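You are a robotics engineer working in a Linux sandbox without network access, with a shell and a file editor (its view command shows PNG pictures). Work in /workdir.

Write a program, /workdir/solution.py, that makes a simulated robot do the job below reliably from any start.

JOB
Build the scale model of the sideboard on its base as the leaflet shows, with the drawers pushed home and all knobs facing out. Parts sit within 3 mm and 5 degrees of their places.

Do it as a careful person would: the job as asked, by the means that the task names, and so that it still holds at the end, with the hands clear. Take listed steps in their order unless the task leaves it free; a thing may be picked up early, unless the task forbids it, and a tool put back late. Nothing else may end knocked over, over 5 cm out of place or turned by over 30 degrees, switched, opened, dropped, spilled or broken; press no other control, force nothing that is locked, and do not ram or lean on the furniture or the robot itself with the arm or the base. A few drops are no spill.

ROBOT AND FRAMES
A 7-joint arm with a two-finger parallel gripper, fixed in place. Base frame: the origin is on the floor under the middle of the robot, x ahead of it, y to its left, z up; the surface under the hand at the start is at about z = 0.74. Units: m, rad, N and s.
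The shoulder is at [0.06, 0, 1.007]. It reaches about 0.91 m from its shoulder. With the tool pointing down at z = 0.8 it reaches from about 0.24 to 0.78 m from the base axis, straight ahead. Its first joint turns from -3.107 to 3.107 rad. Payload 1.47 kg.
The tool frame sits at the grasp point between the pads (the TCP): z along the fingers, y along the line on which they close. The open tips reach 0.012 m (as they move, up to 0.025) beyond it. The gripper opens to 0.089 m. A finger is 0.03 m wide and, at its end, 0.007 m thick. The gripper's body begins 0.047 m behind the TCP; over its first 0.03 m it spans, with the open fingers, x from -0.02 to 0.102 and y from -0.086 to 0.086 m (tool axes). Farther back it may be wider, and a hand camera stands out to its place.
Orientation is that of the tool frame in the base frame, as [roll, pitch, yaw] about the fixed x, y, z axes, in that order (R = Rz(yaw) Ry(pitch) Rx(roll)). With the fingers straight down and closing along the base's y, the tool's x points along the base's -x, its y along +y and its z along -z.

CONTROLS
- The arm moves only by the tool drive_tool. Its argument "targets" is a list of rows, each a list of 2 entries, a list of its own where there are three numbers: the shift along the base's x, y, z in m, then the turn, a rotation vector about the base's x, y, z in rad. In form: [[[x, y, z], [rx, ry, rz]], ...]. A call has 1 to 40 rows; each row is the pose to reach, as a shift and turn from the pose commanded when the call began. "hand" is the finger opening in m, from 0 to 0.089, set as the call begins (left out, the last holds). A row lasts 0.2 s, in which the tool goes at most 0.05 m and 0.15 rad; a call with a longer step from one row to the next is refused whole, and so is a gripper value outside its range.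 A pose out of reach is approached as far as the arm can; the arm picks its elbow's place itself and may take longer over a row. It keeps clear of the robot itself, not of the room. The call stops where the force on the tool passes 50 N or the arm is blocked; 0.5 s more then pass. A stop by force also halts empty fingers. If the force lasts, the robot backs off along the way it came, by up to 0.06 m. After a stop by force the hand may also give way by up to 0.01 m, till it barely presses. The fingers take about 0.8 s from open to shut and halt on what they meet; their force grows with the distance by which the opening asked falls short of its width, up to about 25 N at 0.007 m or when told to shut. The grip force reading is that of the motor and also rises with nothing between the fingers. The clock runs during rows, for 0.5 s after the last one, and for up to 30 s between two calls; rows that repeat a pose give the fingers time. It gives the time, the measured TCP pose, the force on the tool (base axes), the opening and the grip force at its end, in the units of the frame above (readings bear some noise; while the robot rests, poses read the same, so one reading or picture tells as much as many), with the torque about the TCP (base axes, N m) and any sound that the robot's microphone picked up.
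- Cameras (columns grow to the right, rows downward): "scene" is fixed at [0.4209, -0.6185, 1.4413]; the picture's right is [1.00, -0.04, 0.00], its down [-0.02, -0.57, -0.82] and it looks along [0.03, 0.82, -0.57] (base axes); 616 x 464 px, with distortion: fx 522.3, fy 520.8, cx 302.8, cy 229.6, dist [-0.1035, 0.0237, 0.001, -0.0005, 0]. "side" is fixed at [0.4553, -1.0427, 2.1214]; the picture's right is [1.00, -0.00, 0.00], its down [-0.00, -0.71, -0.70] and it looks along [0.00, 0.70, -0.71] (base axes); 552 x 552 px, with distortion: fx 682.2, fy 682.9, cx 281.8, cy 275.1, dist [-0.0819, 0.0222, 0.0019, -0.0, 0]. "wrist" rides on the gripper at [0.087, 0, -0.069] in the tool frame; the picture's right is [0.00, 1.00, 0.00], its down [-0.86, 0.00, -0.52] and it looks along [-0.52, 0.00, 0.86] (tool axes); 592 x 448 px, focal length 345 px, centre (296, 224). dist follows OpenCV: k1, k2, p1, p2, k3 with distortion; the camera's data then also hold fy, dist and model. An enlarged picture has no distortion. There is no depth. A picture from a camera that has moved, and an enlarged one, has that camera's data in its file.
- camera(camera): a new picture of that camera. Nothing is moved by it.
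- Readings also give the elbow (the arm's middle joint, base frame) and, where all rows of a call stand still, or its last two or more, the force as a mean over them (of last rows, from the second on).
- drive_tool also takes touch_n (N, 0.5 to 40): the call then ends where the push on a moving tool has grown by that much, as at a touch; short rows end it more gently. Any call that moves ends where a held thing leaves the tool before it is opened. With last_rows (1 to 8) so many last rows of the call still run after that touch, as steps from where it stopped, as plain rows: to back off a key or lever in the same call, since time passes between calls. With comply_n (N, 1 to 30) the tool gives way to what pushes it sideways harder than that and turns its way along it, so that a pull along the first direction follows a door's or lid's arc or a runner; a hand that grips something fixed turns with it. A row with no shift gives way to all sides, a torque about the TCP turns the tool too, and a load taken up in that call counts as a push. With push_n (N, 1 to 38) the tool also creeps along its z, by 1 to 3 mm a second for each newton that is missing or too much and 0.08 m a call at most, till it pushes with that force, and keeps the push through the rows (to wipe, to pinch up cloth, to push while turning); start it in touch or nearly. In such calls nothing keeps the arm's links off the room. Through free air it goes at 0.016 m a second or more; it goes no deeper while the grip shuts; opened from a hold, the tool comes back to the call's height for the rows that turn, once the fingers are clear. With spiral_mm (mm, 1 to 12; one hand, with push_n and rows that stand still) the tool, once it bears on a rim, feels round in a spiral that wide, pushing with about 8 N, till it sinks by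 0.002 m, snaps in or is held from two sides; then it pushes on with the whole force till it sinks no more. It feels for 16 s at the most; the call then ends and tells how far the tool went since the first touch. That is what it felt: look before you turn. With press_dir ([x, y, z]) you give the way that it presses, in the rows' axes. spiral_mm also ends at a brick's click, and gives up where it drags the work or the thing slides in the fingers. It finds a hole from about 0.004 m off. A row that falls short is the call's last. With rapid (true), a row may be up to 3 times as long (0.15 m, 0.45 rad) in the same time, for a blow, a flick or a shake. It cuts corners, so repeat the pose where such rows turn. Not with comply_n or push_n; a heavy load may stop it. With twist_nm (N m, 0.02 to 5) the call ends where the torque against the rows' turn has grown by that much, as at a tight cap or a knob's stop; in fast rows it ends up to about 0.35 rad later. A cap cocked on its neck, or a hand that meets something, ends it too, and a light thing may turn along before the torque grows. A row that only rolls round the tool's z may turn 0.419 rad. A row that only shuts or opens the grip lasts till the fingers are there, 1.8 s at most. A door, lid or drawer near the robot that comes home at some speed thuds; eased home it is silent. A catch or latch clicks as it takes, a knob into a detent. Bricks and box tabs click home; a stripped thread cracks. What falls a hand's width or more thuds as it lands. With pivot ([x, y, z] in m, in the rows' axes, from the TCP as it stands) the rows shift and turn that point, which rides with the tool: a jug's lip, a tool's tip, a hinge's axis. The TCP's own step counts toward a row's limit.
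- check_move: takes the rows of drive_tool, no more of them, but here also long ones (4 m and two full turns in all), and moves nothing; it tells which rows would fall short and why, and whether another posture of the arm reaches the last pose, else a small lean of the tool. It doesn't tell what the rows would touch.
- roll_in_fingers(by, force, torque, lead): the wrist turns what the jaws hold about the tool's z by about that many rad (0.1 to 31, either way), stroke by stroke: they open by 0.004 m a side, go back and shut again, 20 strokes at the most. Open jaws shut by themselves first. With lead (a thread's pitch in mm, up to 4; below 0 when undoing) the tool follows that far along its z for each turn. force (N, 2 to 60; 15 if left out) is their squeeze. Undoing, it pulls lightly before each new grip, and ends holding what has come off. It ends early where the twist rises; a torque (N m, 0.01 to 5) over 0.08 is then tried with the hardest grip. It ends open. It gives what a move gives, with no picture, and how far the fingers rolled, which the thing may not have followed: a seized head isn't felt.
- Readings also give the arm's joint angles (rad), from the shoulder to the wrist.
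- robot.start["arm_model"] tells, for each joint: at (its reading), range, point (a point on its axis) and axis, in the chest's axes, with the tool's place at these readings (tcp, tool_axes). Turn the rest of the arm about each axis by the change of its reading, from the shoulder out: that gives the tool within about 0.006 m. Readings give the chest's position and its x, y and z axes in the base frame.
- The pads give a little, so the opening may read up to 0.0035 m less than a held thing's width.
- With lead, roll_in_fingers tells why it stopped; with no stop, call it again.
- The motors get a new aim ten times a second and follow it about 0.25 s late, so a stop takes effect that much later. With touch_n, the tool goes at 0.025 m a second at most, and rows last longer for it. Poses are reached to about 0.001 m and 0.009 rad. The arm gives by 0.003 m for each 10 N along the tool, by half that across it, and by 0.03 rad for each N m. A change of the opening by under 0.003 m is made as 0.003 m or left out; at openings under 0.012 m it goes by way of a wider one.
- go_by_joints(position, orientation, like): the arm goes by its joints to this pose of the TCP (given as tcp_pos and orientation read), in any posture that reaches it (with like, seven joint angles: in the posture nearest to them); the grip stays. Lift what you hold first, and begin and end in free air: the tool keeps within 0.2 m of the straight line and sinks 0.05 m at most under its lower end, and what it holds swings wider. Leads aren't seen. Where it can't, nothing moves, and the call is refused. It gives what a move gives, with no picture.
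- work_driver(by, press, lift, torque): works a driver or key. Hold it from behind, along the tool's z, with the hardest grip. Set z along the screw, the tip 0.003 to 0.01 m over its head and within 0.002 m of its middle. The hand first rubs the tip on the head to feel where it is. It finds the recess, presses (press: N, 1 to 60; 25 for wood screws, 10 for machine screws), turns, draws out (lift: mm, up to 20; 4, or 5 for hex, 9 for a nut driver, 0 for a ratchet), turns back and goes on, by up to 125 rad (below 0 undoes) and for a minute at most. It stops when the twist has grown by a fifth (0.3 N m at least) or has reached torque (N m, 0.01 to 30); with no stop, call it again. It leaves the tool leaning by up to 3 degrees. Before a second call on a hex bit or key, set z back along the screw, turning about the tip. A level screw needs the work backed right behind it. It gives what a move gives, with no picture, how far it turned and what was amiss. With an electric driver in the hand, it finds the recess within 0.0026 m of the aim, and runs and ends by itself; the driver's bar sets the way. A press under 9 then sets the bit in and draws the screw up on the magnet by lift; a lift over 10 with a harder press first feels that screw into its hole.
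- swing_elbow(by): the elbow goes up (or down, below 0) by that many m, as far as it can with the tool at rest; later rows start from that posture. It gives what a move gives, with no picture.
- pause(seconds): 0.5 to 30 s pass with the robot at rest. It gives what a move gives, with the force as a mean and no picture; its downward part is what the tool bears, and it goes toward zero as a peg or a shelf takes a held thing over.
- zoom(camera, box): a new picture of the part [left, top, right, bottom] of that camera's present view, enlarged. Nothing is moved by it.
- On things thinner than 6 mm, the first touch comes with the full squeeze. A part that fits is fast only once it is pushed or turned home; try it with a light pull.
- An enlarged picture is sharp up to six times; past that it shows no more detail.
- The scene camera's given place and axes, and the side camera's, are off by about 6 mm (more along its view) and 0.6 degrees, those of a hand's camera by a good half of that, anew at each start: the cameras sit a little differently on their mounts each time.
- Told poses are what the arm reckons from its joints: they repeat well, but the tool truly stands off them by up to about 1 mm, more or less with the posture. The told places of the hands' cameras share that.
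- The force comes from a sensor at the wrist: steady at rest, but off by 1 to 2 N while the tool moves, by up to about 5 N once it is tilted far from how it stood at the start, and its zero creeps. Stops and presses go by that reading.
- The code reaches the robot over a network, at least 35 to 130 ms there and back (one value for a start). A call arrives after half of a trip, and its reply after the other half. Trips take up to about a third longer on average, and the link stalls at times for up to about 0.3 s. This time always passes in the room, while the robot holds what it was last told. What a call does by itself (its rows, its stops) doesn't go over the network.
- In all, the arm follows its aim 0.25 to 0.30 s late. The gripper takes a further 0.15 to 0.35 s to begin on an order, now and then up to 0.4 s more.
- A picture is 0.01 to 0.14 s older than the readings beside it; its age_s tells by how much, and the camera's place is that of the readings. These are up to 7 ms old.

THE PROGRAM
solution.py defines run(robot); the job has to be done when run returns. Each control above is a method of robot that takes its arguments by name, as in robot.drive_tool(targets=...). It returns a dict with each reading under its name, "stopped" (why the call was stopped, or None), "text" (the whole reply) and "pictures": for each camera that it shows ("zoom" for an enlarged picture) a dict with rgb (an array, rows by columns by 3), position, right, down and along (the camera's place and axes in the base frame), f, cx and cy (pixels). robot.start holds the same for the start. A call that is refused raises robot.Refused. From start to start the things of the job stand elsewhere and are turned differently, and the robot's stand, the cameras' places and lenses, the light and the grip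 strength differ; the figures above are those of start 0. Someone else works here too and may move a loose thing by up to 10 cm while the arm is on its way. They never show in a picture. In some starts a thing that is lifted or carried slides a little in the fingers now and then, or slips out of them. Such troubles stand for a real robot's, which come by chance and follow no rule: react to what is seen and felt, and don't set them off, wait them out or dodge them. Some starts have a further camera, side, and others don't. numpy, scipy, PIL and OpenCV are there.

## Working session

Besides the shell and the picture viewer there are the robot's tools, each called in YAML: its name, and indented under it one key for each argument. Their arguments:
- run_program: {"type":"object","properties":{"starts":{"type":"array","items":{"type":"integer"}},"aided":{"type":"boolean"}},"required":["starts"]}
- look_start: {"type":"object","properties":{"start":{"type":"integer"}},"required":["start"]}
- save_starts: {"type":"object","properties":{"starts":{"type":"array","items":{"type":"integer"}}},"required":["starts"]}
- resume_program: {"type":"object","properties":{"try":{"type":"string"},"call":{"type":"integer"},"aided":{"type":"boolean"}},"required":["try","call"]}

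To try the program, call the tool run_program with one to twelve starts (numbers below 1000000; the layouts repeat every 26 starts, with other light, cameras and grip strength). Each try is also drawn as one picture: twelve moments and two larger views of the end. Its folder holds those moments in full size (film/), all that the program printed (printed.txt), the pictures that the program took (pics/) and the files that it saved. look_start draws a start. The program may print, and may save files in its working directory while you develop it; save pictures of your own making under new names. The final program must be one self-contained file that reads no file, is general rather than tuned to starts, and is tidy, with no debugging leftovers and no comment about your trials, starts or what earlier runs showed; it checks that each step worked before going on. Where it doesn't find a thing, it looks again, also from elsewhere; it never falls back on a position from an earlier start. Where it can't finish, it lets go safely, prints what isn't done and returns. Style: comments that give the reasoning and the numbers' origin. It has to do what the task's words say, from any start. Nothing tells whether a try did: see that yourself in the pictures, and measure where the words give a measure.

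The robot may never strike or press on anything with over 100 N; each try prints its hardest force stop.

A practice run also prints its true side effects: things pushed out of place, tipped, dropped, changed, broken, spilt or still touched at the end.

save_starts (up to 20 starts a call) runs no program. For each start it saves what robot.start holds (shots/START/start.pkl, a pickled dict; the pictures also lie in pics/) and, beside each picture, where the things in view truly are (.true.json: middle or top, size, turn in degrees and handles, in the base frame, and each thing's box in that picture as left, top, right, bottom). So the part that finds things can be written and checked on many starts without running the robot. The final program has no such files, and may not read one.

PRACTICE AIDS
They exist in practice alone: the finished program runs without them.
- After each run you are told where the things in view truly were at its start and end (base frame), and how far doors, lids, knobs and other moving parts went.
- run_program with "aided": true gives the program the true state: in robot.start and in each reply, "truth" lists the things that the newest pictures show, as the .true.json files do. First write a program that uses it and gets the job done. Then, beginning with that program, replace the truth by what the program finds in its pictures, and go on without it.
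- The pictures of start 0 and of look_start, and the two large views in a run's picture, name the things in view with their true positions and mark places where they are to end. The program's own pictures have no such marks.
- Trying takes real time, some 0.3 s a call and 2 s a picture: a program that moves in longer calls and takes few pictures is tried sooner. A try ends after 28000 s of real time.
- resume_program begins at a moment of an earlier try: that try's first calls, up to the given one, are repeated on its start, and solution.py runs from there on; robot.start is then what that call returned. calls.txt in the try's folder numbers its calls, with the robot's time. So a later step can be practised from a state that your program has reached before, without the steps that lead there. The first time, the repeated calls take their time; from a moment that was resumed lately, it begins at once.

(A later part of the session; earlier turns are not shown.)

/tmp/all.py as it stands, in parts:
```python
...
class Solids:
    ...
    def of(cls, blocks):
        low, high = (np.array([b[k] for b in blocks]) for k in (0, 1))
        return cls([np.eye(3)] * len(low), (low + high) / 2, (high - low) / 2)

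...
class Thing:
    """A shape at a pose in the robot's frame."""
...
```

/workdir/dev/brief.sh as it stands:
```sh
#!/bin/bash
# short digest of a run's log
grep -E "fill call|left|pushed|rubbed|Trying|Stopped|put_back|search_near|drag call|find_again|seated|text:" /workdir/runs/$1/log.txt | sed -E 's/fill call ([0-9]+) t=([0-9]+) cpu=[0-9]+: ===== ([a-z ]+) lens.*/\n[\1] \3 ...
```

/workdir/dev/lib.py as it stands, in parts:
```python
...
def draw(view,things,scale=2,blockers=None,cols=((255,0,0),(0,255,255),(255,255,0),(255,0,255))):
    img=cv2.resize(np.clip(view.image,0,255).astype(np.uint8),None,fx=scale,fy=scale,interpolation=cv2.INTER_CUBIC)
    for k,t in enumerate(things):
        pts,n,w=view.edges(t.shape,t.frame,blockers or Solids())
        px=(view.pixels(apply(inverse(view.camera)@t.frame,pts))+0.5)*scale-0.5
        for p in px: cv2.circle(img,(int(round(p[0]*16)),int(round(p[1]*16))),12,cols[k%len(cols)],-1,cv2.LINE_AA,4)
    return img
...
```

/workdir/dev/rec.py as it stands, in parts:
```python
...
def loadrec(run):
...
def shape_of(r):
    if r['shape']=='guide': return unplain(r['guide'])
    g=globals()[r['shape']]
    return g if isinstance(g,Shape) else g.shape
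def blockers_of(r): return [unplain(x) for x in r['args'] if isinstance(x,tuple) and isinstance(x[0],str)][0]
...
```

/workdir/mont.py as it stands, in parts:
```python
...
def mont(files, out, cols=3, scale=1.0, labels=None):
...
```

run_program:
  starts: [7,8,9,10]

```text
start 7: the program ran to its end; ended at 1472 s after 817 calls; force stops 0; side effects: none; picture: runs/017_start7/film.png
truly, at the start (base frame, m): model end middle [0.121, 0.438, 0.8], turned -50.0 degrees; model divider middle [0.092, 0.473, 0.8], turned -50.0 degrees; model divider middle [0.151, 0.402, 0.8], turned -50.0 degrees; model divider middle [0.21, 0.332, 0.8], turned -50.0 degrees; model end middle [0.181, 0.367, 0.8], turned 130.0 degrees; wide model shelf middle [0.268, 0.524, 0.761], turned -22.0 degrees; wide model backboard middle [0.712, 0.015, 0.793], turned -41.0 degrees; narrow model shelf middle [0.369, 0.484, 0.761], turned -22.0 degrees; narrow model backboard middle [0.663, -0.042, 0.793], turned -41.0 degrees; narrow model shelf middle [0.405, 0.572, 0.761], turned -22.0 degrees; narrow model backboard middle [0.687, -0.013, 0.793], turned -41.0 degrees; wide model shelf middle [0.304, 0.613, 0.761], turned -22.0 degrees; wide model backboard middle [0.737, 0.044, 0.793], turned -41.0 degrees; model drawer middle [0.744, -0.22, 0.76], turned -116.0 degrees; model drawer middle [0.824, -0.09, 0.76], turned -50.0 degrees; model drawer middle [0.879, 0.041, 0.76], turned 85.0 degrees
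truly, at the end (base frame, m): model end middle [0.398, 0.358, 0.817], turned -45.0 degrees; model divider middle [0.469, 0.288, 0.817], turned -45.0 degrees; model divider middle [0.52, 0.237, 0.817], turned -45.0 degrees; model divider middle [0.571, 0.186, 0.817], turned -45.0 degrees; model end middle [0.642, 0.115, 0.817], turned 135.0 degrees; wide model shelf middle [0.433, 0.324, 0.817], turned -45.0 degrees; wide model backboard middle [0.458, 0.348, 0.817], turned -45.0 degrees; narrow model shelf middle [0.494, 0.262, 0.817], turned -45.0 degrees; narrow model backboard middle [0.52, 0.287, 0.817], turned -45.0 degrees; narrow model shelf middle [0.546, 0.211, 0.817], turned -45.0 degrees; narrow model backboard middle [0.57, 0.236, 0.817], turned -45.0 degrees; wide model shelf middle [0.607, 0.15, 0.817], turned -45.0 degrees; wide model backboard middle [0.632, 0.174, 0.817], turned -45.0 degrees; model drawer middle [0.54, 0.205, 0.792], turned -45.0 degrees; model drawer middle [0.489, 0.256, 0.792], turned -45.0 degrees; model drawer middle [0.489, 0.257, 0.84], turned -45.0 degrees
trouble t=351 the narrow shelf is not where it was
trouble t=560 the drawer is not where it was
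trouble t=1087 the top plank is not where it was
trouble t=1106 no top plank can be taken so that it goes in its place
trouble t=1142 no top plank can be taken so that it goes in its place
trouble t=1178 no top plank can be taken so that it goes in its place
trouble t=1213 no top plank can be taken so that it goes in its place
trouble t=1249 no top plank can be taken so that it goes in its place
trouble t=1284 no top plank can be taken so that it goes in its place
trouble t=1318 no top plank can be taken so that it goes in its place
trouble t=1353 no top plank can be taken so that it goes in its place
trouble t=1388 no top plank can be taken so that it goes in its place
The sideboard is built.
end t=1472 cpu=372

start 8: the program ran to its end; ended at 926 s after 585 calls; force stops 0; side effects: none; picture: runs/017_start8/film.png
truly, at the start (base frame, m): model end middle [0.089, 0.427, 0.8], turned -39.0 degrees; model divider middle [0.054, 0.455, 0.8], turned -39.0 degrees; model divider middle [0.126, 0.398, 0.8], turned -39.0 degrees; model divider middle [0.197, 0.34, 0.8], turned -39.0 degrees; model end middle [0.162, 0.369, 0.8], turned 141.0 degrees; wide model shelf middle [0.218, 0.552, 0.761], turned -17.0 degrees; wide model backboard middle [0.711, 0.104, 0.793], turned -50.0 degrees; narrow model shelf middle [0.322, 0.52, 0.761], turned -17.0 degrees; narrow model backboard middle [0.653, 0.055, 0.793], turned -50.0 degrees; narrow model shelf middle [0.349, 0.612, 0.761], turned -17.0 degrees; narrow model backboard middle [0.682, 0.079, 0.793], turned -50.0 degrees; wide model shelf middle [0.245, 0.644, 0.761], turned -17.0 degrees; wide model backboard middle [0.74, 0.129, 0.793], turned -50.0 degrees; model drawer middle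 [0.838, -0.148, 0.76], turned -49.0 degrees; model drawer middle [0.654, -0.128, 0.76], turned -53.0 degrees; model drawer middle [0.919, 0.13, 0.76], turned -98.0 degrees
truly, at the end (base frame, m): model end middle [0.363, 0.394, 0.817], turned -45.0 degrees; model divider middle [0.536, 0.222, 0.817], turned -45.0 degrees; model divider middle [0.485, 0.273, 0.817], turned -45.0 degrees; model divider middle [0.434, 0.323, 0.817], turned -45.0 degrees; model end middle [0.606, 0.151, 0.817], turned 135.0 degrees; wide model shelf middle [0.398, 0.359, 0.817], turned -45.0 degrees; wide model backboard middle [0.597, 0.21, 0.817], turned 135.0 degrees; narrow model shelf middle [0.459, 0.298, 0.817], turned -45.0 degrees; narrow model backboard middle [0.535, 0.272, 0.817], turned 135.0 degrees; narrow model shelf middle [0.51, 0.247, 0.817], turned -45.0 degrees; narrow model backboard middle [0.485, 0.323, 0.817], turned 135.0 degrees; wide model shelf middle [0.572, 0.186, 0.817], turned -45.0 degrees; wide model backboard middle [0.423, 0.384, 0.817], turned 135.0 degrees; model drawer middle [0.504, 0.241, 0.792], turned -45.0 degrees; model drawer middle [0.453, 0.292, 0.792], turned -45.0 degrees; model drawer middle [0.454, 0.292, 0.84], turned -45.0 degrees
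The sideboard is built.
end t=926 cpu=129

start 9: the program ran to its end; ended at 1294 s after 716 calls; force stops 0; side effects: none; picture: runs/017_start9/film.png
truly, at the start (base frame, m): model end middle [0.036, 0.49, 0.8], turned -39.0 degrees; model divider middle [0.001, 0.519, 0.8], turned -39.0 degrees; model divider middle [0.072, 0.461, 0.8], turned -39.0 degrees; model divider middle [0.143, 0.402, 0.8], turned -39.0 degrees; model end middle [0.108, 0.431, 0.8], turned 141.0 degrees; wide model shelf middle [0.097, 0.589, 0.761], turned -43.0 degrees; wide model backboard middle [0.608, 0.067, 0.793], turned -71.0 degrees; narrow model shelf middle [0.177, 0.514, 0.761], turned -43.0 degrees; narrow model backboard middle [0.536, 0.043, 0.793], turned -71.0 degrees; narrow model shelf middle [0.243, 0.584, 0.761], turned -43.0 degrees; narrow model backboard middle [0.572, 0.055, 0.793], turned -71.0 degrees; wide model shelf middle [0.163, 0.659, 0.761], turned -43.0 degrees; wide model backboard middle [0.644, 0.079, 0.793], turned -71.0 degrees; model drawer middle [0.706, -0.098, 0.76], turned -48.0 degrees; model drawer middle [0.724, 0.215, 0.76], turned 132.0 degrees; model drawer middle [0.842, 0.064, 0.76], turned -154.0 degrees
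truly, at the end (base frame, m): model end middle [0.293, 0.465, 0.817], turned -45.0 degrees; model divider middle [0.465, 0.292, 0.817], turned -45.0 degrees; model divider middle [0.414, 0.343, 0.817], turned -45.0 degrees; model divider middle [0.363, 0.394, 0.817], turned -45.0 degrees; model end middle [0.535, 0.221, 0.817], turned 135.0 degrees; wide model shelf middle [0.327, 0.43, 0.817], turned -45.0 degrees; wide model backboard middle [0.525, 0.281, 0.817], turned 135.0 degrees; narrow model shelf middle [0.389, 0.369, 0.817], turned -45.0 degrees; narrow model backboard middle [0.464, 0.342, 0.817], turned 135.0 degrees; narrow model shelf middle [0.44, 0.318, 0.817], turned -45.0 degrees; narrow model backboard middle [0.414, 0.393, 0.817], turned 135.0 degrees; wide model shelf middle [0.501, 0.256, 0.817], turned -45.0 degrees; wide model backboard middle [0.352, 0.455, 0.817], turned 135.0 degrees; model drawer middle [0.382, 0.363, 0.792], turned -45.0 degrees; model drawer middle [0.724, 0.215, 0.76], turned 132.0 degrees; model drawer middle [0.577, -0.075, 0.781], turned 0.0 degrees
trouble t=595 the drawer is not in its place
trouble t=750 there is no free way for the hand
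Stopped: the drawer could not be brought home. Not in place: drawer, drawer, drawer, door, door, top plank, top plank.
end t=1294 cpu=380

start 10: the program ran to its end; ended at 1114 s after 560 calls; force stops 0; side effects: none; picture: runs/017_start10/film.png
truly, at the start (base frame, m): model end middle [0.043, 0.585, 0.8], turned -61.0 degrees; model divider middle [0.021, 0.625, 0.8], turned -61.0 degrees; model divider middle [0.065, 0.545, 0.8], turned -61.0 degrees; model divider middle [0.11, 0.464, 0.8], turned -61.0 degrees; model end middle [0.088, 0.504, 0.8], turned 119.0 degrees; wide model shelf middle [0.118, 0.705, 0.761], turned -41.0 degrees; wide model backboard middle [0.613, 0.155, 0.793], turned -56.0 degrees; narrow model shelf middle [0.2, 0.633, 0.761], turned -41.0 degrees; narrow model backboard middle [0.55, 0.112, 0.793], turned -56.0 degrees; narrow model shelf middle [0.263, 0.705, 0.761], turned -41.0 degrees; narrow model backboard middle [0.582, 0.133, 0.793], turned -56.0 degrees; wide model shelf middle [0.181, 0.777, 0.761], turned -41.0 degrees; wide model backboard middle [0.644, 0.176, 0.793], turned -56.0 degrees; model drawer middle [0.698, -0.002, 0.76], turned 132.0 degrees; model drawer middle [0.79, 0.084, 0.76], turned 44.0 degrees; model drawer middle [0.801, 0.342, 0.76], turned -92.0 degrees
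truly, at the end (base frame, m): model end middle [0.292, 0.536, 0.817], turned -45.0 degrees; model divider middle [0.363, 0.465, 0.817], turned -45.0 degrees; model divider middle [0.414, 0.414, 0.817], turned -45.0 degrees; model divider middle [0.465, 0.363, 0.817], turned -45.0 degrees; model end middle [0.535, 0.293, 0.817], turned 135.0 degrees; wide model shelf middle [0.327, 0.501, 0.817], turned -45.0 degrees; wide model backboard middle [0.614, 0.156, 0.793], turned -56.0 degrees; narrow model shelf middle [0.388, 0.44, 0.817], turned -45.0 degrees; narrow model backboard middle [0.413, 0.464, 0.817], turned 135.0 degrees; narrow model shelf middle [0.439, 0.389, 0.817], turned -45.0 degrees; narrow model backboard middle [0.623, 0.069, 0.761], turned -97.0 degrees; wide model shelf middle [0.501, 0.327, 0.817], turned -45.0 degrees; wide model backboard middle [0.352, 0.526, 0.817], turned 135.0 degrees; model drawer middle [0.698, -0.002, 0.76], turned 132.0 degrees; model drawer middle [0.79, 0.084, 0.76], turned 44.0 degrees; model drawer middle [0.801, 0.342, 0.76], turned -92.0 degrees
trouble t=492 the part slipped out of the fingers
trouble t=559 no narrow backboard can be taken so that it goes in its place
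trouble t=579 no narrow backboard can be taken so that it goes in its place
trouble t=613 no narrow backboard can be taken so that it goes in its place
trouble t=650 no narrow backboard can be taken so that it goes in its place
trouble t=683 no narrow backboard can be taken so that it goes in its place
trouble t=716 no narrow backboard can be taken so that it goes in its place
trouble t=750 no narrow backboard can be taken so that it goes in its place
trouble t=786 no narrow backboard can be taken so that it goes in its place
trouble t=819 no narrow backboard can be taken so that it goes in its place
trouble t=853 no narrow backboard can be taken so that it goes in its place
trouble t=888 no narrow backboard can be taken so that it goes in its place
trouble t=925 no narrow backboard can be taken so that it goes in its place
trouble t=959 no narrow backboard can be taken so that it goes in its place
trouble t=994 no narrow backboard can be taken so that it goes in its place
trouble t=1028 no narrow backboard can be taken so that it goes in its place
trouble t=1065 no narrow backboard can be taken so that it goes in its place
Stopped: the narrow backboard could not be brought home. Not in place: narrow backboard, wide backboard, drawer, drawer, drawer, door, door, top plank, top plank.
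end t=1114 cpu=318
```

```bash
cd /workdir && for s in 7 9; do echo "== $s"; dev/brief.sh 017_start$s 700 | grep -vE "^\[[0-9]+\] (end|divider)" | cut -c1-900 | tail -n +2; done 2>&1 | head -60
```

```text
== 7
[168] wide shelf:; left -0.1; seated: [0.3 0.3 0. ] 0.1 0.96 proud 0.1
[190] narrow shelf:; left 1.3 push [-0.1 1.9 -3.4]; left -0.2; seated: [ 0.1 -0.2 -0.1] 0.1 0.96 proud 0.0
[215] narrow shelf:;Trying again: the narrow shelf is not where it was.;find_again call 219 t=353 cpu=81: narrow shelf at (401.9 573.8 760.2 | 0.1 0.3 -21.9) spot [402. 574. 760.]; search_near pics [100, 101, 102, 103, 104, 105] True (402.0 573.7 760.3 | -176.6 34.3 -0.4) cpu=92; left 0.0; seated: [-2. 0.2 -0. ] 0.1 0.96 proud 0.1
[251] wide shelf:; left -0.1; seated: [ 0.3 0.3 -0. ] 0.1 0.98 proud 0.0
[273] wide backboard:; left 0.1; seated: [0.3 0.1 0.2] 0.2 0.79 proud 0.3
[295] narrow backboard:; left -0.3; seated: [1.2 0.2 0.3] 0.2 0.91 proud 0.3
[317] narrow backboard:; left -0.1; seated: [-1.6 0.2 0.1] 0.2 0.91 proud 0.3
[339] wide backboard:; left -0.3; seated: [-1.4 0.1 0.2] 0.1 0.92 proud 0.3
[361] drawer:;Trying again: the drawer is not where it was.;find_again call 365 t=561 cpu=106: drawer at (746.8 -220.7 760.4 | 0.0 -0.1 -115.8) spot [ 747. -221. 760.]; search_near pics [167, 168, 169, 170, 171, 172] False (746.8 -220.7 760.4 | 0.0 -0.1 -115.8) cpu=124; search_near pics [182, 183, 184, 185, 186, 187] False (746.8 -220.7 760.4 | 0.0 -0.1 -115.8) cpu=152; search_near pics [197, 198, 199, 200, 201, 202] True (795.9 -295.5 760.7 | -0.2 0.3 -126.9) cpu=179; left 1.2; left 0.0 short 12; pushed -2.0; seated: [ 0. -0.3 0.4] 0.3 0.93 proud 0.4
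[479] drawer:; left 0.2; left 0.0 short 12; pushed 1.9; seated: [ 1.8 -3.7 1.1] 1.1 0.91 proud 4.3; pushed -0.2; seated: [ 0.6 -1.4 1.9] 0.9 0.96 proud 1.9
[531] drawer:; left -0.2; left -2.0; seated: [ 0.5 -0.4 0.4] 0.5 0.91 proud 0.5
[571] door:; left -0.7; seated: [-0.1 0.4 -0.4] 0.5 0.88 proud -0.0
[593] door:; left 0.0; seated: [ 0. 0. -0.2] 0.5 0.92 proud 0.2
[615] top plank:; left 5.2 push [-0.4 1.8 -4. ]; left 0.0 short 1.0; pushed -2.0; seated: [-0.5 0.1 -0.4] 0.5 0.96 proud 0.4
[648] top plank:;drag call 648 t=1066 cpu=216: top plank at (-33.8 -101.7 -26.6 | 0.1 0.0 -0.3) by [-32. -32. 0.] tool [ 28. 409. 775. -73. -0. 0.];Trying again: the top plank is not where it was.;find_again call 662 t=1089 cpu=217: top plank at (392.9 158.3 745.1 | 0.1 0.1 -45.3) spot [393. 158. 745.]; search_near pics [292, 293, 294, 295, 296, 297] True (394.6 161.0 746.0 | 169.8 -59.0 -0.3) cpu=232;Trying again: no top plank can be taken so that it goes in its place.;find_again call 674 t=1124 cpu=232: top plank at (394.6 161.0 746.0 | 169.8 -59.0 -0.3) spot [395. 161. 746.]; search_near pics [298, 299, 300, 301, 302, 303] True (394.6 161.0 746.0 | 169.8 -59.0 -0.3) cpu=248;Trying again: 
== 9
[170] wide shelf:; left -0.1; seated: [-1.3 -0.5 0.3] 0.5 0.94 proud 0.6
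[192] narrow shelf:; left 2.1 push [-0.8 -2.5 -3.3]; left 0.4; seated: [ 2. 0.3 -0.1] 0.4 0.95 proud 0.0
[218] narrow shelf:; left 0.8; seated: [ 2. 0.1 -0. ] 0.4 0.96 proud 0.1
[240] wide shelf:; left 0.2; seated: [ 0.1 0.4 -0. ] 0.3 0.88 proud 0.2
[263] wide backboard:; left 0.5; seated: [ 1.9 0.5 -0. ] 0.5 0.96 proud 0.1
[285] narrow backboard:; left 90.4 push [ 0.5 0.2 -3.3]; left 90.4; left 0.7; seated: [-0.5 0.2 0.3] 0.4 0.97 proud 0.5
[314] narrow backboard:; left 88.8 push [ 0. -0. -0.3]; left 0.7; seated: [ 1.7 0.5 -0.1] 0.7 0.94 proud 0.0
[339] wide backboard:; left 0.4; seated: [ 0.5 -0.1 0.7] 0.4 0.91 proud 1.0
[361] drawer:; left 0.0 short 12; pushed -0.1; seated: [-2. 0.7 -2. ] 0.0 0.46 proud -0.6;Trying again: the drawer is not in its place.;find_again call 389 t=597 cpu=95: drawer at (378.1 357.6 792.4 | 0.0 0.0 -45.0) spot [378. 358. 792.]; search_near pics [172, 173, 174, 175, 176, 177] False (378.1 357.6 792.4 | 0.0 0.0 -45.0) cpu=110; search_near pics [187, 188, 189, 190, 191, 192] True (383.3 354.6 786.1 | 42.1 100.4 101.7) cpu=136; left -0.5;Trying again: there is no free way for the hand.;find_again call 454 t=765 cpu=166: drawer at (612.3 -109.7 776.0 | -90.0 0.0 0.0) spot [ 612. -110. 776.]; search_near pics [200, 201, 202, 203, 204, 205] False (612.3 -109.7 776.0 | -90.0 0.0 0.0) cpu=
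```

View /workdir/runs/017_start9/film.png

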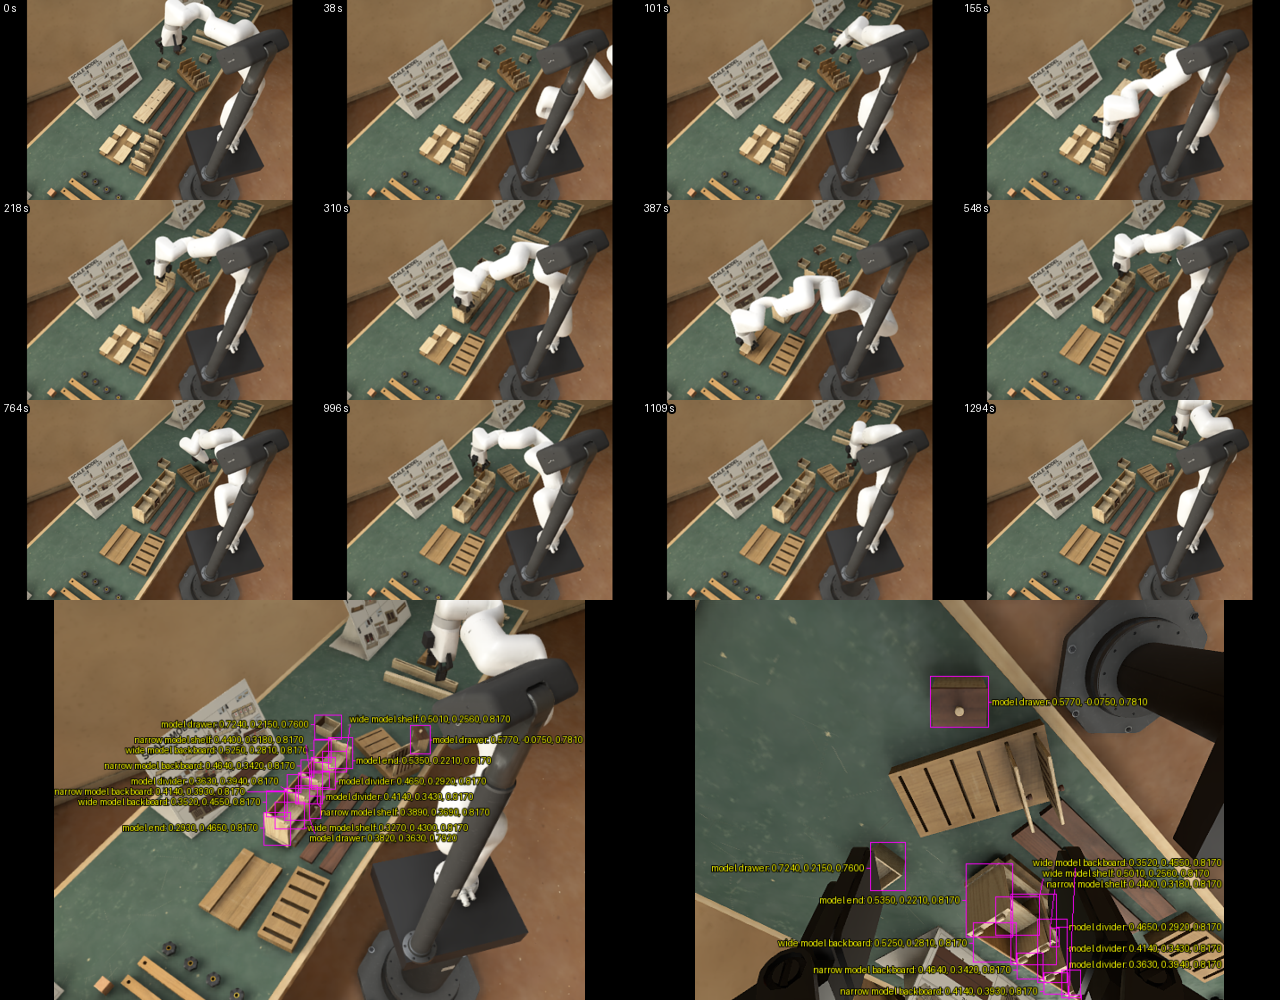

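```bash
cd /workdir && grep -n "" runs/017_start9/log.txt | sed -n '/fill call 361/,$p' | grep -v "remeasure\|follow_holder" | cut -c1-210 | head -70
```

```text
305:fill call 361 t=551 cpu=91: ===== drawer lens (-2.5 -0.6 -0.8 | 0.1 0.0 0.1)
306:pick call 361 t=551 cpu=92: drawer at (710.3 -94.5 760.2 | 0.1 -0.0 -48.0) cost 0.00 w 5 tool [-11. 636. 793. -37.   0.  -0.]
307:    #211 come_over locate DRAWER pics [162] score 0.99 shown 98 d=(0.4 0.0 0.4 | 0.2 -0.0 0.4)
308:put call 367 t=563 cpu=92: (-36.0 -3.0 20.5 | 0.0 0.0 0.0) w=4.7 q=[-0.1  0.7 -0.1  1.4  0.1  1.   0.6]
309:    #212 look_round refine guide pics [163] score 0.81 shown 64 d=(0.2 0.3 0.0 | -0.0 -0.0 0.0)
310:    #213 look_round refine guide pics [164] score 0.91 shown 272 d=(0.1 0.4 -0.0 | 0.0 0.0 -0.0)
311:    #214 look_round refine guide pics [165] score 0.93 shown 456 d=(-0.0 0.5 -0.1 | 0.0 0.0 -0.1)
312:    #215 look_in_hand refine DRAWER pics [163, 164, 165] score 0.93 shown 257 d=(-0.5 0.3 -0.3 | -0.2 -0.1 -0.1)
313:    #216 look_in_hand locate DRAWER pics [163, 164, 165] score 0.93 shown 257 d=(-0.5 0.3 -0.3 | -0.3 -0.1 -0.1)
314:    #217 look_round refine guide pics [166] score 0.83 shown 67 d=(0.1 0.6 0.1 | -0.0 -0.0 0.0)
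315:    #218 look_round refine guide pics [167] score 0.90 shown 243 d=(0.1 0.4 -0.0 | 0.0 0.0 -0.0)
316:    #219 look_round refine guide pics [168] score 0.92 shown 420 d=(-0.1 0.4 -0.1 | 0.0 0.0 -0.1)
317:    #220 look_in_hand refine DRAWER pics [166, 167, 168] score 0.93 shown 264 d=(-0.2 0.1 -0.1 | 0.0 0.0 0.1)
318:    #221 look_in_hand locate DRAWER pics [166, 167, 168] score 0.94 shown 264 d=(-0.2 0.1 -0.2 | 0.0 0.1 0.1)
319:  left 0.0 short 12
320:push_home call 379 t=581 cpu=94: drawer
321:      call 382 t=593 drive_tool stopped: stopped in row 13: the force on the tool changed by as much as was asked; the commanded pose now lies on the row's line, as far along as the tool got F=[-1.0, -0.6, 
322:  pushed -0.1
323:    #222 look_round refine guide pics [169] score 0.84 shown 94 d=(0.0 0.3 0.1 | -0.0 0.0 -0.1)
324:    #223 look_round refine guide pics [170] score 0.91 shown 181 d=(0.1 0.4 0.0 | 0.0 0.0 -0.0)
325:    #224 look_round refine guide pics [171] score 0.93 shown 312 d=(-0.2 0.4 -0.1 | 0.0 -0.0 -0.1)
326:    #225 look_at_seat locate DRAWER pics [169, 170, 171] score 0.46 shown 13 d=(-2.0 0.7 -2.0 | 0.0 -0.0 0.0)
327:  seated: [-2.   0.7 -2. ] 0.0 0.46 proud -0.6
328:Trying again: the drawer is not in its place.
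329:find_again call 389 t=597 cpu=95: drawer at (378.1 357.6 792.4 | 0.0 0.0 -45.0) spot [378. 358. 792.]
330:  recognised [(0.0, 0, array([624., 562., 776.])), (0.0, 0, array([624., 562., 776.])), (0.0, 0, array([624., 562., 776.]))]
331:  search_near pics [172, 173, 174, 175, 176, 177] False (378.1 357.6 792.4 | 0.0 0.0 -45.0) cpu=110
332:unfold call 401 t=633 cpu=110: q=[ 0.9 -0.1  0.9  1.6  0.2  1.1 -0.1]
333:unfold call 415 t=651 cpu=110: q=[ 0.1 -0.1 -0.7  1.6 -0.1  1.1  0.1]
334:  recognised [(np.float64(0.92), 23, array([486., 258., 758.])), (np.float64(0.88), 24, array([388., 369., 774.])), (np.float64(0.88), 23, array([444., 311., 777.]))]
335:  recognised [(np.float64(0.86), 38, array([383., 355., 777.])), (np.float64(0.72), 43, array([382., 357., 777.])), (np.float64(0.74), 35, array([383., 354., 778.]))]
336:  search_near pics [187, 188, 189, 190, 191, 192] True (383.3 354.6 786.1 | 42.1 100.4 101.7) cpu=136
337:pick call 432 t=688 cpu=151: drawer at (844.6 59.7 760.2 | 0.1 -0.1 -154.2) cost 3.25 w 3 tool [  4. 759. 788. 112. -42. -17.]
338:    #226 come_over locate DRAWER pics [193] score 0.92 shown 88 d=(-0.2 0.4 -0.1 | 0.0 -0.1 0.0)
339:put call 439 t=734 cpu=151: (460.0 -180.0 4.3 | -84.9 -35.2 35.1) w=2.9 q=[ 0.2  1.3  0.3  0.7 -1.2  1.3 -1.3]
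340:    #227 look_round refine guide pics [194] score 0.00 shown 0 d=(0.0 0.0 0.0 | 0.0 0.0 0.0)
341:    #228 look_round refine guide pics [195] score 0.00 shown 0 d=(0.0 0.0 0.0 | 0.0 0.0 0.0)
342:    #229 look_round refine guide pics [196] score 0.00 shown 0 d=(0.0 0.0 0.0 | 0.0 0.0 0.0)
343:    #230 look_in_hand refine DRAWER pics [194, 195, 196] score 0.92 shown 165 d=(0.2 1.3 0.3 | -0.0 -0.1 -0.0)
344:    #231 look_in_hand locate DRAWER pics [194, 195, 196] score 0.92 shown 165 d=(0.2 1.3 0.2 | -0.1 -0.1 0.0)
345:    #232 look_round refine guide pics [197] score 0.00 shown 0 d=(0.0 0.0 0.0 | 0.0 0.0 0.0)
346:    #233 look_round refine guide pics [198] score 0.00 shown 0 d=(0.0 0.0 0.0 | 0.0 0.0 0.0)
347:    #234 look_round refine guide pics [199] score 0.00 shown 0 d=(0.0 0.0 0.0 | 0.0 0.0 0.0)
348:    #235 look_in_hand refine DRAWER pics [197, 198, 199] score 0.89 shown 159 d=(-0.0 -0.1 0.0 | 0.1 -0.0 -0.0)
349:    #236 look_in_hand locate DRAWER pics [197, 198, 199] score 0.89 shown 159 d=(-0.0 -0.1 0.0 | 0.1 -0.0 -0.0)
350:      call 450 t=747 drive_tool stopped: stopped in row 8: the force on the tool changed by as much as was asked; the commanded pose now lies on the row's line, as far along as the tool got F=[-0.7, 0.0, 0.
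351:  left -0.5 short 0.0
352:pick call 452 t=750 cpu=165: drawer at (612.3 -109.7 776.0 | -90.0 0.0 0.0) cost 2.00 w 61 tool [-11. 563. 819. -79.   0.   0.]
353:Trying again: there is no free way for the hand.
354:find_again call 454 t=765 cpu=166: drawer at (612.3 -109.7 776.0 | -90.0 0.0 0.0) spot [ 612. -110.  776.]
356:  recognised [(np.float64(0.36), 87, array([342.,  80., 759.])), (np.float64(0.29), 86, array([342.,  80., 760.])), (np.float64(0.33), 109, array([344.,  81., 760.]))]
357:  search_near pics [200, 201, 202, 203, 204, 205] False (612.3 -109.7 776.0 | -90.0 0.0 0.0) cpu=182
358:unfold call 479 t=820 cpu=182: q=[ 0.1 -0.1  0.9  1.6  0.1  1.1 -0.1]
359:  recognised [(np.float64(0.96), 469, array([ 617., -155.,  761.])), (np.float64(0.81), 459, array([ 617., -156.,  759.])), (np.float64(0.91), 316, array([ 617., -155.,  756.]))]
360:  recognised [(np.float64(0.92), 578, array([ 617., -155.,  760.])), (np.float64(0.45), 71, array([498., 106., 774.])), (np.float64(0.37), 102, array([501., 109., 776.]))]
361:  search_near pics [215, 216, 217, 218, 219, 220] True (617.0 -155.4 760.5 | -0.0 -0.0 3.3) cpu=210
362:pick call 495 t=858 cpu=228: drawer at (617.0 -155.4 760.5 | -0.0 -0.0 3.3) cost 2.00 w 58 tool [-15. 575. 777. -72.  29.   9.]
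363:    #238 come_over locate DRAWER pics [221] score 0.84 shown 99 d=(0.0 0.1 0.2 | -0.4 0.0 -0.1)
364:put call 501 t=899 cpu=228: (430.0 20.0 4.3 | -41.7 100.8 -100.9) w=58.0 q=[-0.1  0.8 -0.4  1.5  0.7  1.3  0.7]
365:    #239 look_round refine guide pics [222] score 0.00 shown 0 d=(0.0 0.0 -0.0 | 0.0 0.0 0.0)
366:    #240 look_round refine guide pics [223] score 1.00 shown 42 d=(-0.1 -0.0 0.1 | -0.0 0.0 -0.0)
367:    #241 look_round refine guide pics [224] score 0.94 shown 185 d=(0.3 0.1 -0.2 | -0.0 0.0 0.0)
368:    #242 look_in_hand refine DRAWER pics [222, 223, 224] score 0.94 shown 251 d=(0.0 -0.3 -0.6 | 0.2 -0.1 -0.2)
369:    #243 look_in_hand locate DRAWER pics [222, 223, 224] score 0.92 shown 252 d=(0.3 -0.6 -0.8 | 0.8 -0.2 -0.1)
370:    #244 look_round refine guide pics [225] score 0.00 shown 0 d=(0.0 0.0 -0.0 | 0.0 0.0 0.0)
371:    #245 look_round refine guide pics [226] score 0.99 shown 59 d=(0.2 0.0 0.1 | -0.0 0.0 0.0)
372:    #246 look_round refine guide pics [227] score 0.95 shown 220 d=(0.2 0.1 -0.1 | 0.0 0.0 0.0)
373:    #247 look_in_hand refine DRAWER pics [225, 226, 227] score 0.93 shown 251 d=(0.1 -0.1 0.1 | 0.1 0.1 -0.0)
374:    #248 look_in_hand locate DRAWER pics [225, 226, 227] score 0.93 shown 251 d=(0.1 -0.1 0.1 | 0.1 0.1 -0.0)
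375:      call 512 t=913 drive_tool stopped: stopped in row 8: the force on the tool changed by as much as was asked; the commanded pose now lies on the row's line, as far along as the tool got F=[-0.7, 0.4, 0.
```

```bash
cd /workdir && python3 -m dev.rec 017_start9 169 170 171 172 176 177
```

```text
(no output)
```

View /workdir/v/a.png

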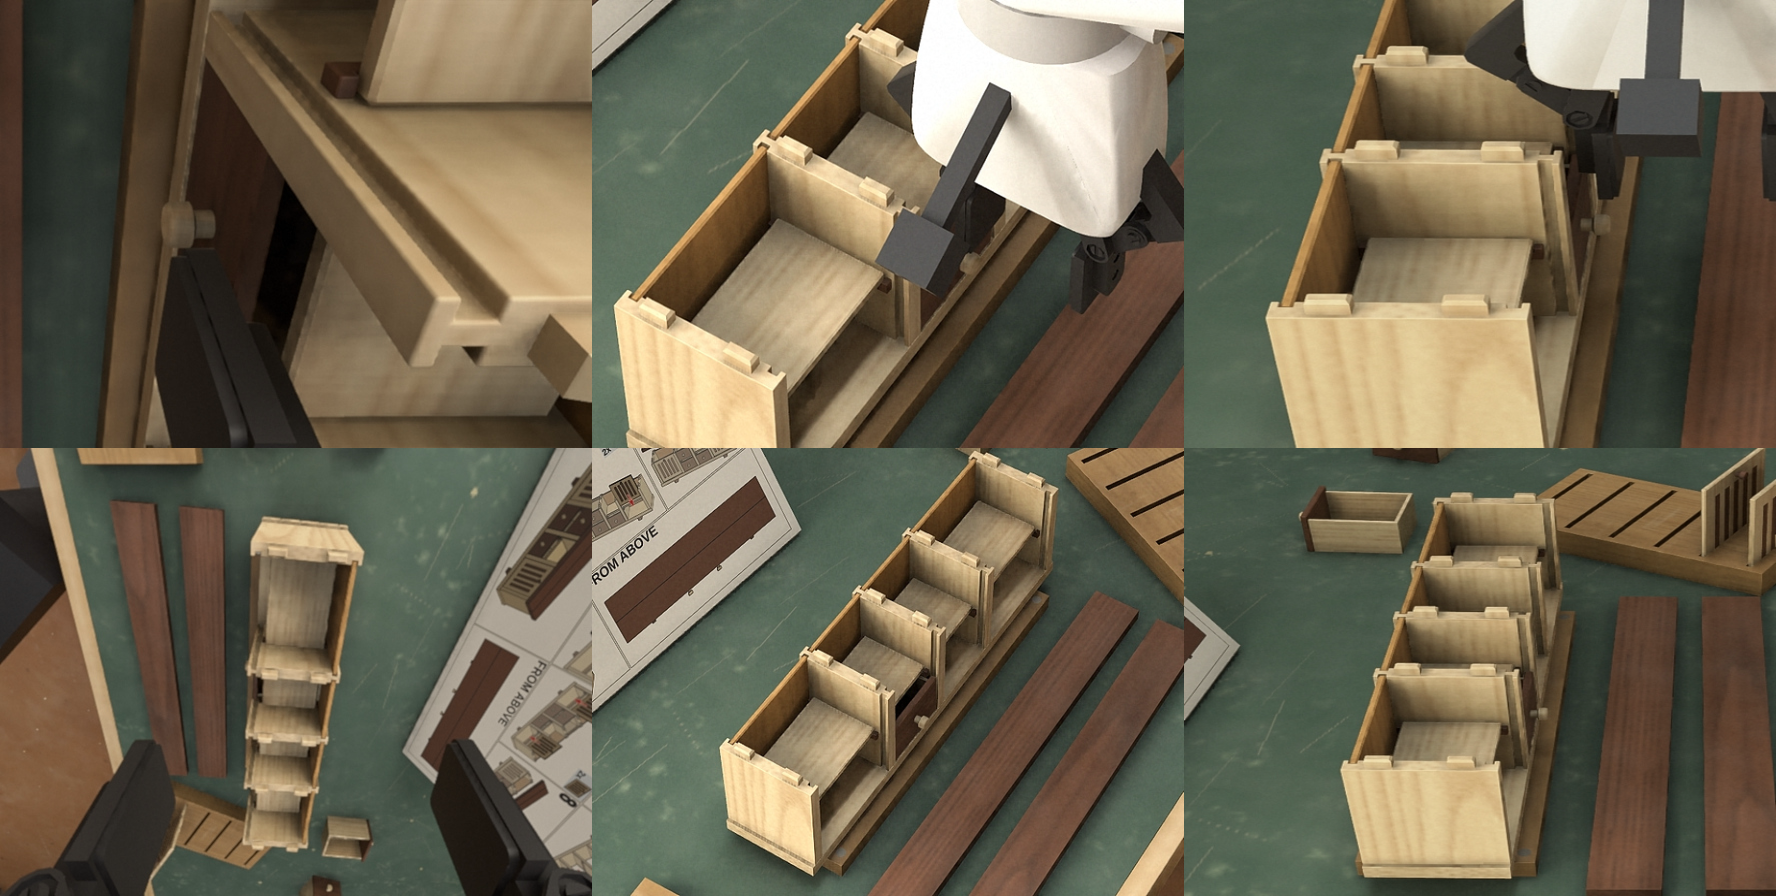

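```bash
cd /workdir && grep -n "" runs/017_start10/log.txt | grep -B12 -A22 "slipped out" | grep -v "remeasure\|look_round" | cut -c1-250 | head -40; grep -n "" runs/017_start7/log.txt | grep -B3 "not where it was" | cut -c1-200
```

```text
239:      call 296 t=472 drive_tool stopped: stopped in row 30: the force on the tool changed by as much as was asked; the commanded pose now lies on the row's line, as far along as the tool got F=[0.1, 0.1, 0.5] w=4.1
240:  left 1.0 short 0.0
244:    #165 look_at_seat locate WIDE_BOARD pics [129, 130, 131] score 0.97 shown 58 d=(2.0 -0.1 0.4 | 0.1 -0.0 0.0)
245:  seated: [ 2.  -0.1  0.4] 0.1 0.97 proud 0.4
246:fill call 302 t=476 cpu=83: ===== narrow backboard lens (3.0 4.1 -6.2 | -0.2 -0.1 0.0)
247:pick call 302 t=476 cpu=84: narrow backboard at (581.1 133.1 793.2 | 0.2 -0.4 124.5) cost 0.00 w 4 tool [ 14. 538. 846. 110.   0.  -0.]
248:    #166 come_over locate NARROW_BOARD pics [132] score 0.95 shown 41 d=(-1.3 0.1 0.0 | 0.1 -0.0 -0.1)
249:put call 308 t=490 cpu=84: (-36.0 35.0 44.5 | -0.0 0.0 0.0) w=4.1 q=[ 0.1  0.3  0.2  1.9 -0.1  0.9 -1.9]
250:      call 309 t=492 drive_tool stopped: stopped in row 5: the held thing left the tool; the commanded pose is now the measured one F=[0.4, 0.3, -0.1] w=0.0
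251:Trying again: the part slipped out of the fingers.
252:find_again call 311 t=494 cpu=84: narrow backboard at (581.8 132.0 793.2 | 0.3 -0.3 124.4) spot [582. 132. 951.]
253:    #167 follow_holder refine guide pics [136, 137, 138] score 0.84 shown 3076 d=(0.2 -0.3 0.0 | -0.1 0.0 0.0)
257:  recognised [(np.float64(0.89), 357, array([623.,  69., 761.])), (np.float64(0.66), 44, array([388., 380., 785.])), (np.float64(0.63), 50, array([397., 368., 785.]))]
258:  search_near pics [133, 134, 135, 136, 137, 138] True (622.7 69.1 761.4 | 69.3 -54.2 -90.4) cpu=98
259:pick call 321 t=508 cpu=98: narrow backboard at (549.9 111.6 793.0 | -0.4 0.1 124.3) cost 0.00 w 4 tool [ 13. 502. 846. 111.  -0.  -0.]
260:    #171 come_over locate NARROW_BOARD pics [139] score 0.87 shown 40 d=(0.2 0.1 0.1 | 0.0 -0.0 0.1)
261:put call 328 t=537 cpu=98: (-36.0 35.0 44.5 | -0.0 0.0 0.0) w=4.1 q=[ 0.   0.2  0.2  2.1 -0.1  0.8 -1.9]
265:    #175 look_in_hand refine NARROW_BOARD pics [140, 141, 142] score 0.85 shown 131 d=(-0.2 0.0 0.4 | -0.0 -0.0 0.1)
266:    #176 look_in_hand locate NARROW_BOARD pics [140, 141, 142] score 0.85 shown 131 d=(-0.3 -0.0 0.5 | -0.0 -0.2 0.1)
270:    #180 look_in_hand refine NARROW_BOARD pics [143, 144, 145] score 0.86 shown 131 d=(-0.1 -0.1 -0.1 | -0.0 -0.1 0.1)
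271:    #181 look_in_hand locate NARROW_BOARD pics [143, 144, 145] score 0.86 shown 131 d=(-0.1 -0.1 -0.1 | -0.0 -0.1 0.1)
272:      call 338 t=555 drive_tool stopped: stopped in row 30: the force on the tool changed by as much as was asked; the commanded pose now lies on the row's line, as far along as the tool got F=[0.3, 0.4, 0.4] w=4.1
273:  left 0.6 short 0.0
167:fill call 215 t=346 cpu=81: ===== narrow shelf lens (5.2 -2.6 5.9 | -0.2 -0.3 0.2)
168:pick call 215 t=346 cpu=81: narrow shelf at (401.9 573.8 760.2 | 0.1 0.3 -21.9) cost 0.00 w 56 tool [ 59. 668. 775. -81.   0.   0.]
169:    #115 come_over locate NARROW_SHELF pics [99] score 0.67 shown 48 d=(-0.4 -0.1 0.2 | 0.0 -0.1 -0.1)
170:Trying again: the narrow shelf is not where it was.
--
300:fill call 361 t=555 cpu=106: ===== drawer lens (5.2 -2.6 5.9 | -0.2 -0.3 0.2)
301:pick call 361 t=555 cpu=106: drawer at (746.8 -220.7 760.4 | 0.0 -0.1 -115.8) cost 0.00 w 5 tool [-17. 688. 793. -98.  -0.  -0.]
302:    #207 come_over locate DRAWER pics [166] score 0.03 shown 94 d=(-4.1 0.1 -0.0 | -0.0 0.0 -3.8)
303:Trying again: the drawer is not where it was.
--
501:      call 654 t=1077 drive_tool stopped: stopped in row 6: the force on the tool changed by as much as was asked; the commanded pose now lies on the row's line, as far along as the tool got F=[0.
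502:pick call 656 t=1082 cpu=216: top plank at (392.9 158.3 745.1 | 0.1 0.1 -45.3) cost 1.00 w 42 tool [ 25. 369. 770. -71.   0.   0.]
503:    #336 come_over locate PLANK pics [290, 291] score 0.20 shown 86 d=(-0.8 -3.4 0.0 | -0.0 0.0 3.7)
504:Trying again: the top plank is not where it was.
```

```bash
cd /workdir && python3 - <<'E'
from dev.rec import *
ims=[]
V,rec,R=loadrec('017_start10'); ims+=[V[i].image.astype(np.uint8) for i in (135,137)]
V,rec,R=loadrec('017_start7')
for k in (115,336):
    r=rec[k]; ims+=[draw(v,[Thing(shape_of(r),r['frame'])],1,blockers_of(r)) for v in V.of(r)]
ims+=[V[i].image.astype(np.uint8) for i in (171,)]
mont([cv2.resize(i,(592,448)) for i in ims],'v/a.png',3,0.9)
E
grep -n "" runs/017_start7/log.txt | sed -n '303,335p;495,520p' | grep -v "remeasure\|look_round" | cut -c1-200
```

```text
303:Trying again: the drawer is not where it was.
304:find_again call 365 t=561 cpu=106: drawer at (746.8 -220.7 760.4 | 0.0 -0.1 -115.8) spot [ 747. -221.  760.]
305:  recognised [(np.float64(0.65), 140, array([625., -84., 776.])), (np.float64(0.71), 84, array([624., -84., 775.])), (np.float64(0.52), 134, array([626., -86., 777.]))]
306:  search_near pics [167, 168, 169, 170, 171, 172] False (746.8 -220.7 760.4 | 0.0 -0.1 -115.8) cpu=124
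307:unfold call 391 t=614 cpu=124: q=[ 0.6 -0.1  0.8  1.6  0.1  1.1 -0.1]
308:  recognised [(np.float64(0.61), 309, array([631., 358., 779.])), (np.float64(0.62), 223, array([631., 360., 776.])), (np.float64(0.86), 49, array([437., 309., 761.]))]
309:  recognised [(np.float64(0.68), 137, array([625., -85., 775.])), (np.float64(0.72), 86, array([624., -84., 774.])), (np.float64(0.67), 101, array([625., -85., 771.]))]
310:  search_near pics [182, 183, 184, 185, 186, 187] False (746.8 -220.7 760.4 | 0.0 -0.1 -115.8) cpu=152
311:  recognised [(np.float64(0.97), 310, array([ 796., -296.,  760.])), (np.float64(0.82), 379, array([ 796., -296.,  760.])), (np.float64(0.6), 256, array([656., 340., 773.]))]
312:  recognised [(np.float64(0.94), 548, array([ 796., -295.,  760.])), (np.float64(0.32), 60, array([720., -53., 771.])), (np.float64(0.34), 85, array([727., -22., 761.]))]
313:  search_near pics [197, 198, 199, 200, 201, 202] True (795.9 -295.5 760.7 | -0.2 0.3 -126.9) cpu=179
314:pick call 435 t=717 cpu=182: drawer at (826.3 -85.0 760.3 | 0.0 -0.0 -50.0) cost 0.90 w 5 tool [ -8. 746. 797. -42. -12. -13.]
315:    #208 come_over locate DRAWER pics [203] score 0.98 shown 85 d=(0.6 -0.1 0.1 | 0.1 -0.1 -0.2)
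316:put call 441 t=748 cpu=182: (-260.0 -20.0 -11.4 | 0.0 -0.0 -0.1) w=4.7 q=[ 0.2  1.1 -0.6  1.   0.4  0.9  0.7]
320:    #212 look_in_hand refine DRAWER pics [204, 205, 206] score 0.93 shown 212 d=(0.2 -0.3 -0.3 | -0.4 0.2 -0.1)
321:    #213 look_in_hand locate DRAWER pics [204, 205, 206] score 0.94 shown 213 d=(0.2 -0.3 -0.3 | -0.4 0.4 -0.1)
325:    #217 look_in_hand refine DRAWER pics [207, 208, 209] score 0.93 shown 196 d=(-0.0 0.0 0.0 | -0.0 -0.0 -0.0)
326:    #218 look_in_hand locate DRAWER pics [207, 208, 209] score 0.94 shown 195 d=(-0.1 0.1 -0.1 | 0.0 -0.2 -0.1)
327:      call 451 t=761 drive_tool stopped: stopped in row 7: the force on the tool changed by as much as was asked; the commanded pose now lies on the row's line, as far along as the tool got F=[-0.
328:  left 1.2 short 0.0
329:pick call 453 t=764 cpu=184: drawer at (319.3 407.6 760.5 | 0.0 0.0 -45.0) cost 0.00 w 5 tool [ 58. 450. 793.  77.  -0.  -0.]
330:    #219 come_over locate DRAWER pics [210] score 0.99 shown 96 d=(-0.2 1.4 -0.3 | -0.2 -0.0 -0.3)
331:put call 460 t=778 cpu=184: (-36.0 -3.0 20.5 | 0.0 -0.0 -0.0) w=4.7 q=[ 1.3  0.2 -0.3  2.3  0.1  0.7 -1.4]
335:    #223 look_in_hand refine DRAWER pics [211, 212, 213] score 0.94 shown 274 d=(-0.0 0.5 0.3 | -0.0 -0.1 -0.1)
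496:    #334 look_at_seat locate PLANK pics [285, 286, 287] score 0.96 shown 212 d=(-0.5 0.1 -0.4 | -0.5 0.2 0.2)
497:  seated: [-0.5  0.1 -0.4] 0.5 0.96 proud 0.4
498:fill call 648 t=1066 cpu=214: ===== top plank lens (5.2 -2.6 5.9 | -0.2 -0.3 0.2)
499:drag call 648 t=1066 cpu=216: top plank at (-33.8 -101.7 -26.6 | 0.1 0.0 -0.3) by [-32. -32.   0.] tool [ 28. 409. 775. -73.  -0.   0.]
500:    #335 come_over locate PLANK pics [288, 289] score 1.00 shown 46 d=(1.3 0.2 -0.1 | -0.0 0.1 -0.1)
501:      call 654 t=1077 drive_tool stopped: stopped in row 6: the force on the tool changed by as much as was asked; the commanded pose now lies on the row's line, as far along as the tool got F=[0.
502:pick call 656 t=1082 cpu=216: top plank at (392.9 158.3 745.1 | 0.1 0.1 -45.3) cost 1.00 w 42 tool [ 25. 369. 770. -71.   0.   0.]
503:    #336 come_over locate PLANK pics [290, 291] score 0.20 shown 86 d=(-0.8 -3.4 0.0 | -0.0 0.0 3.7)
504:Trying again: the top plank is not where it was.
505:find_again call 662 t=1089 cpu=217: top plank at (392.9 158.3 745.1 | 0.1 0.1 -45.3) spot [393. 158. 745.]
506:  recognised [(np.float64(0.94), 423, array([395., 161., 746.])), (np.float64(0.94), 423, array([395., 161., 746.])), (np.float64(0.94), 422, array([395., 161., 746.]))]
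507:  search_near pics [292, 293, 294, 295, 296, 297] True (394.6 161.0 746.0 | 169.8 -59.0 -0.3) cpu=232
508:Trying again: no top plank can be taken so that it goes in its place.
509:find_again call 674 t=1124 cpu=232: top plank at (394.6 161.0 746.0 | 169.8 -59.0 -0.3) spot [395. 161. 746.]
510:  recognised [(np.float64(0.96), 428, array([395., 161., 746.])), (np.float64(0.95), 428, array([395., 161., 746.])), (np.float64(0.95), 428, array([395., 161., 746.]))]
511:  search_near pics [298, 299, 300, 301, 302, 303] True (394.6 161.0 746.0 | 169.8 -59.0 -0.3) cpu=248
512:Trying again: no top plank can be taken so that it goes in its place.
513:find_again call 687 t=1159 cpu=248: top plank at (394.6 161.0 746.0 | 169.8 -59.0 -0.3) spot [395. 161. 746.]
514:  recognised [(np.float64(0.95), 403, array([395., 161., 745.])), (np.float64(0.95), 403, array([395., 161., 745.])), (np.float64(0.95), 403, array([395., 161., 745.]))]
515:  search_near pics [304, 305, 306, 307, 308, 309] True (394.6 161.2 746.0 | 169.8 -59.0 -0.3) cpu=263
516:Trying again: no top plank can be taken so that it goes in its place.
517:find_again call 700 t=1195 cpu=263: top plank at (394.6 161.2 746.0 | 169.8 -59.0 -0.3) spot [395. 161. 746.]
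518:  recognised [(np.float64(0.94), 402, array([394., 161., 745.])), (np.float64(0.94), 402, array([394., 161., 745.])), (np.float64(0.93), 402, array([394., 161., 745.]))]
519:  search_near pics [310, 311, 312, 313, 314, 315] True (394.5 161.3 746.0 | 169.8 -59.0 -0.4) cpu=278
520:Trying again: no top plank can be taken so that it goes in its place.
```

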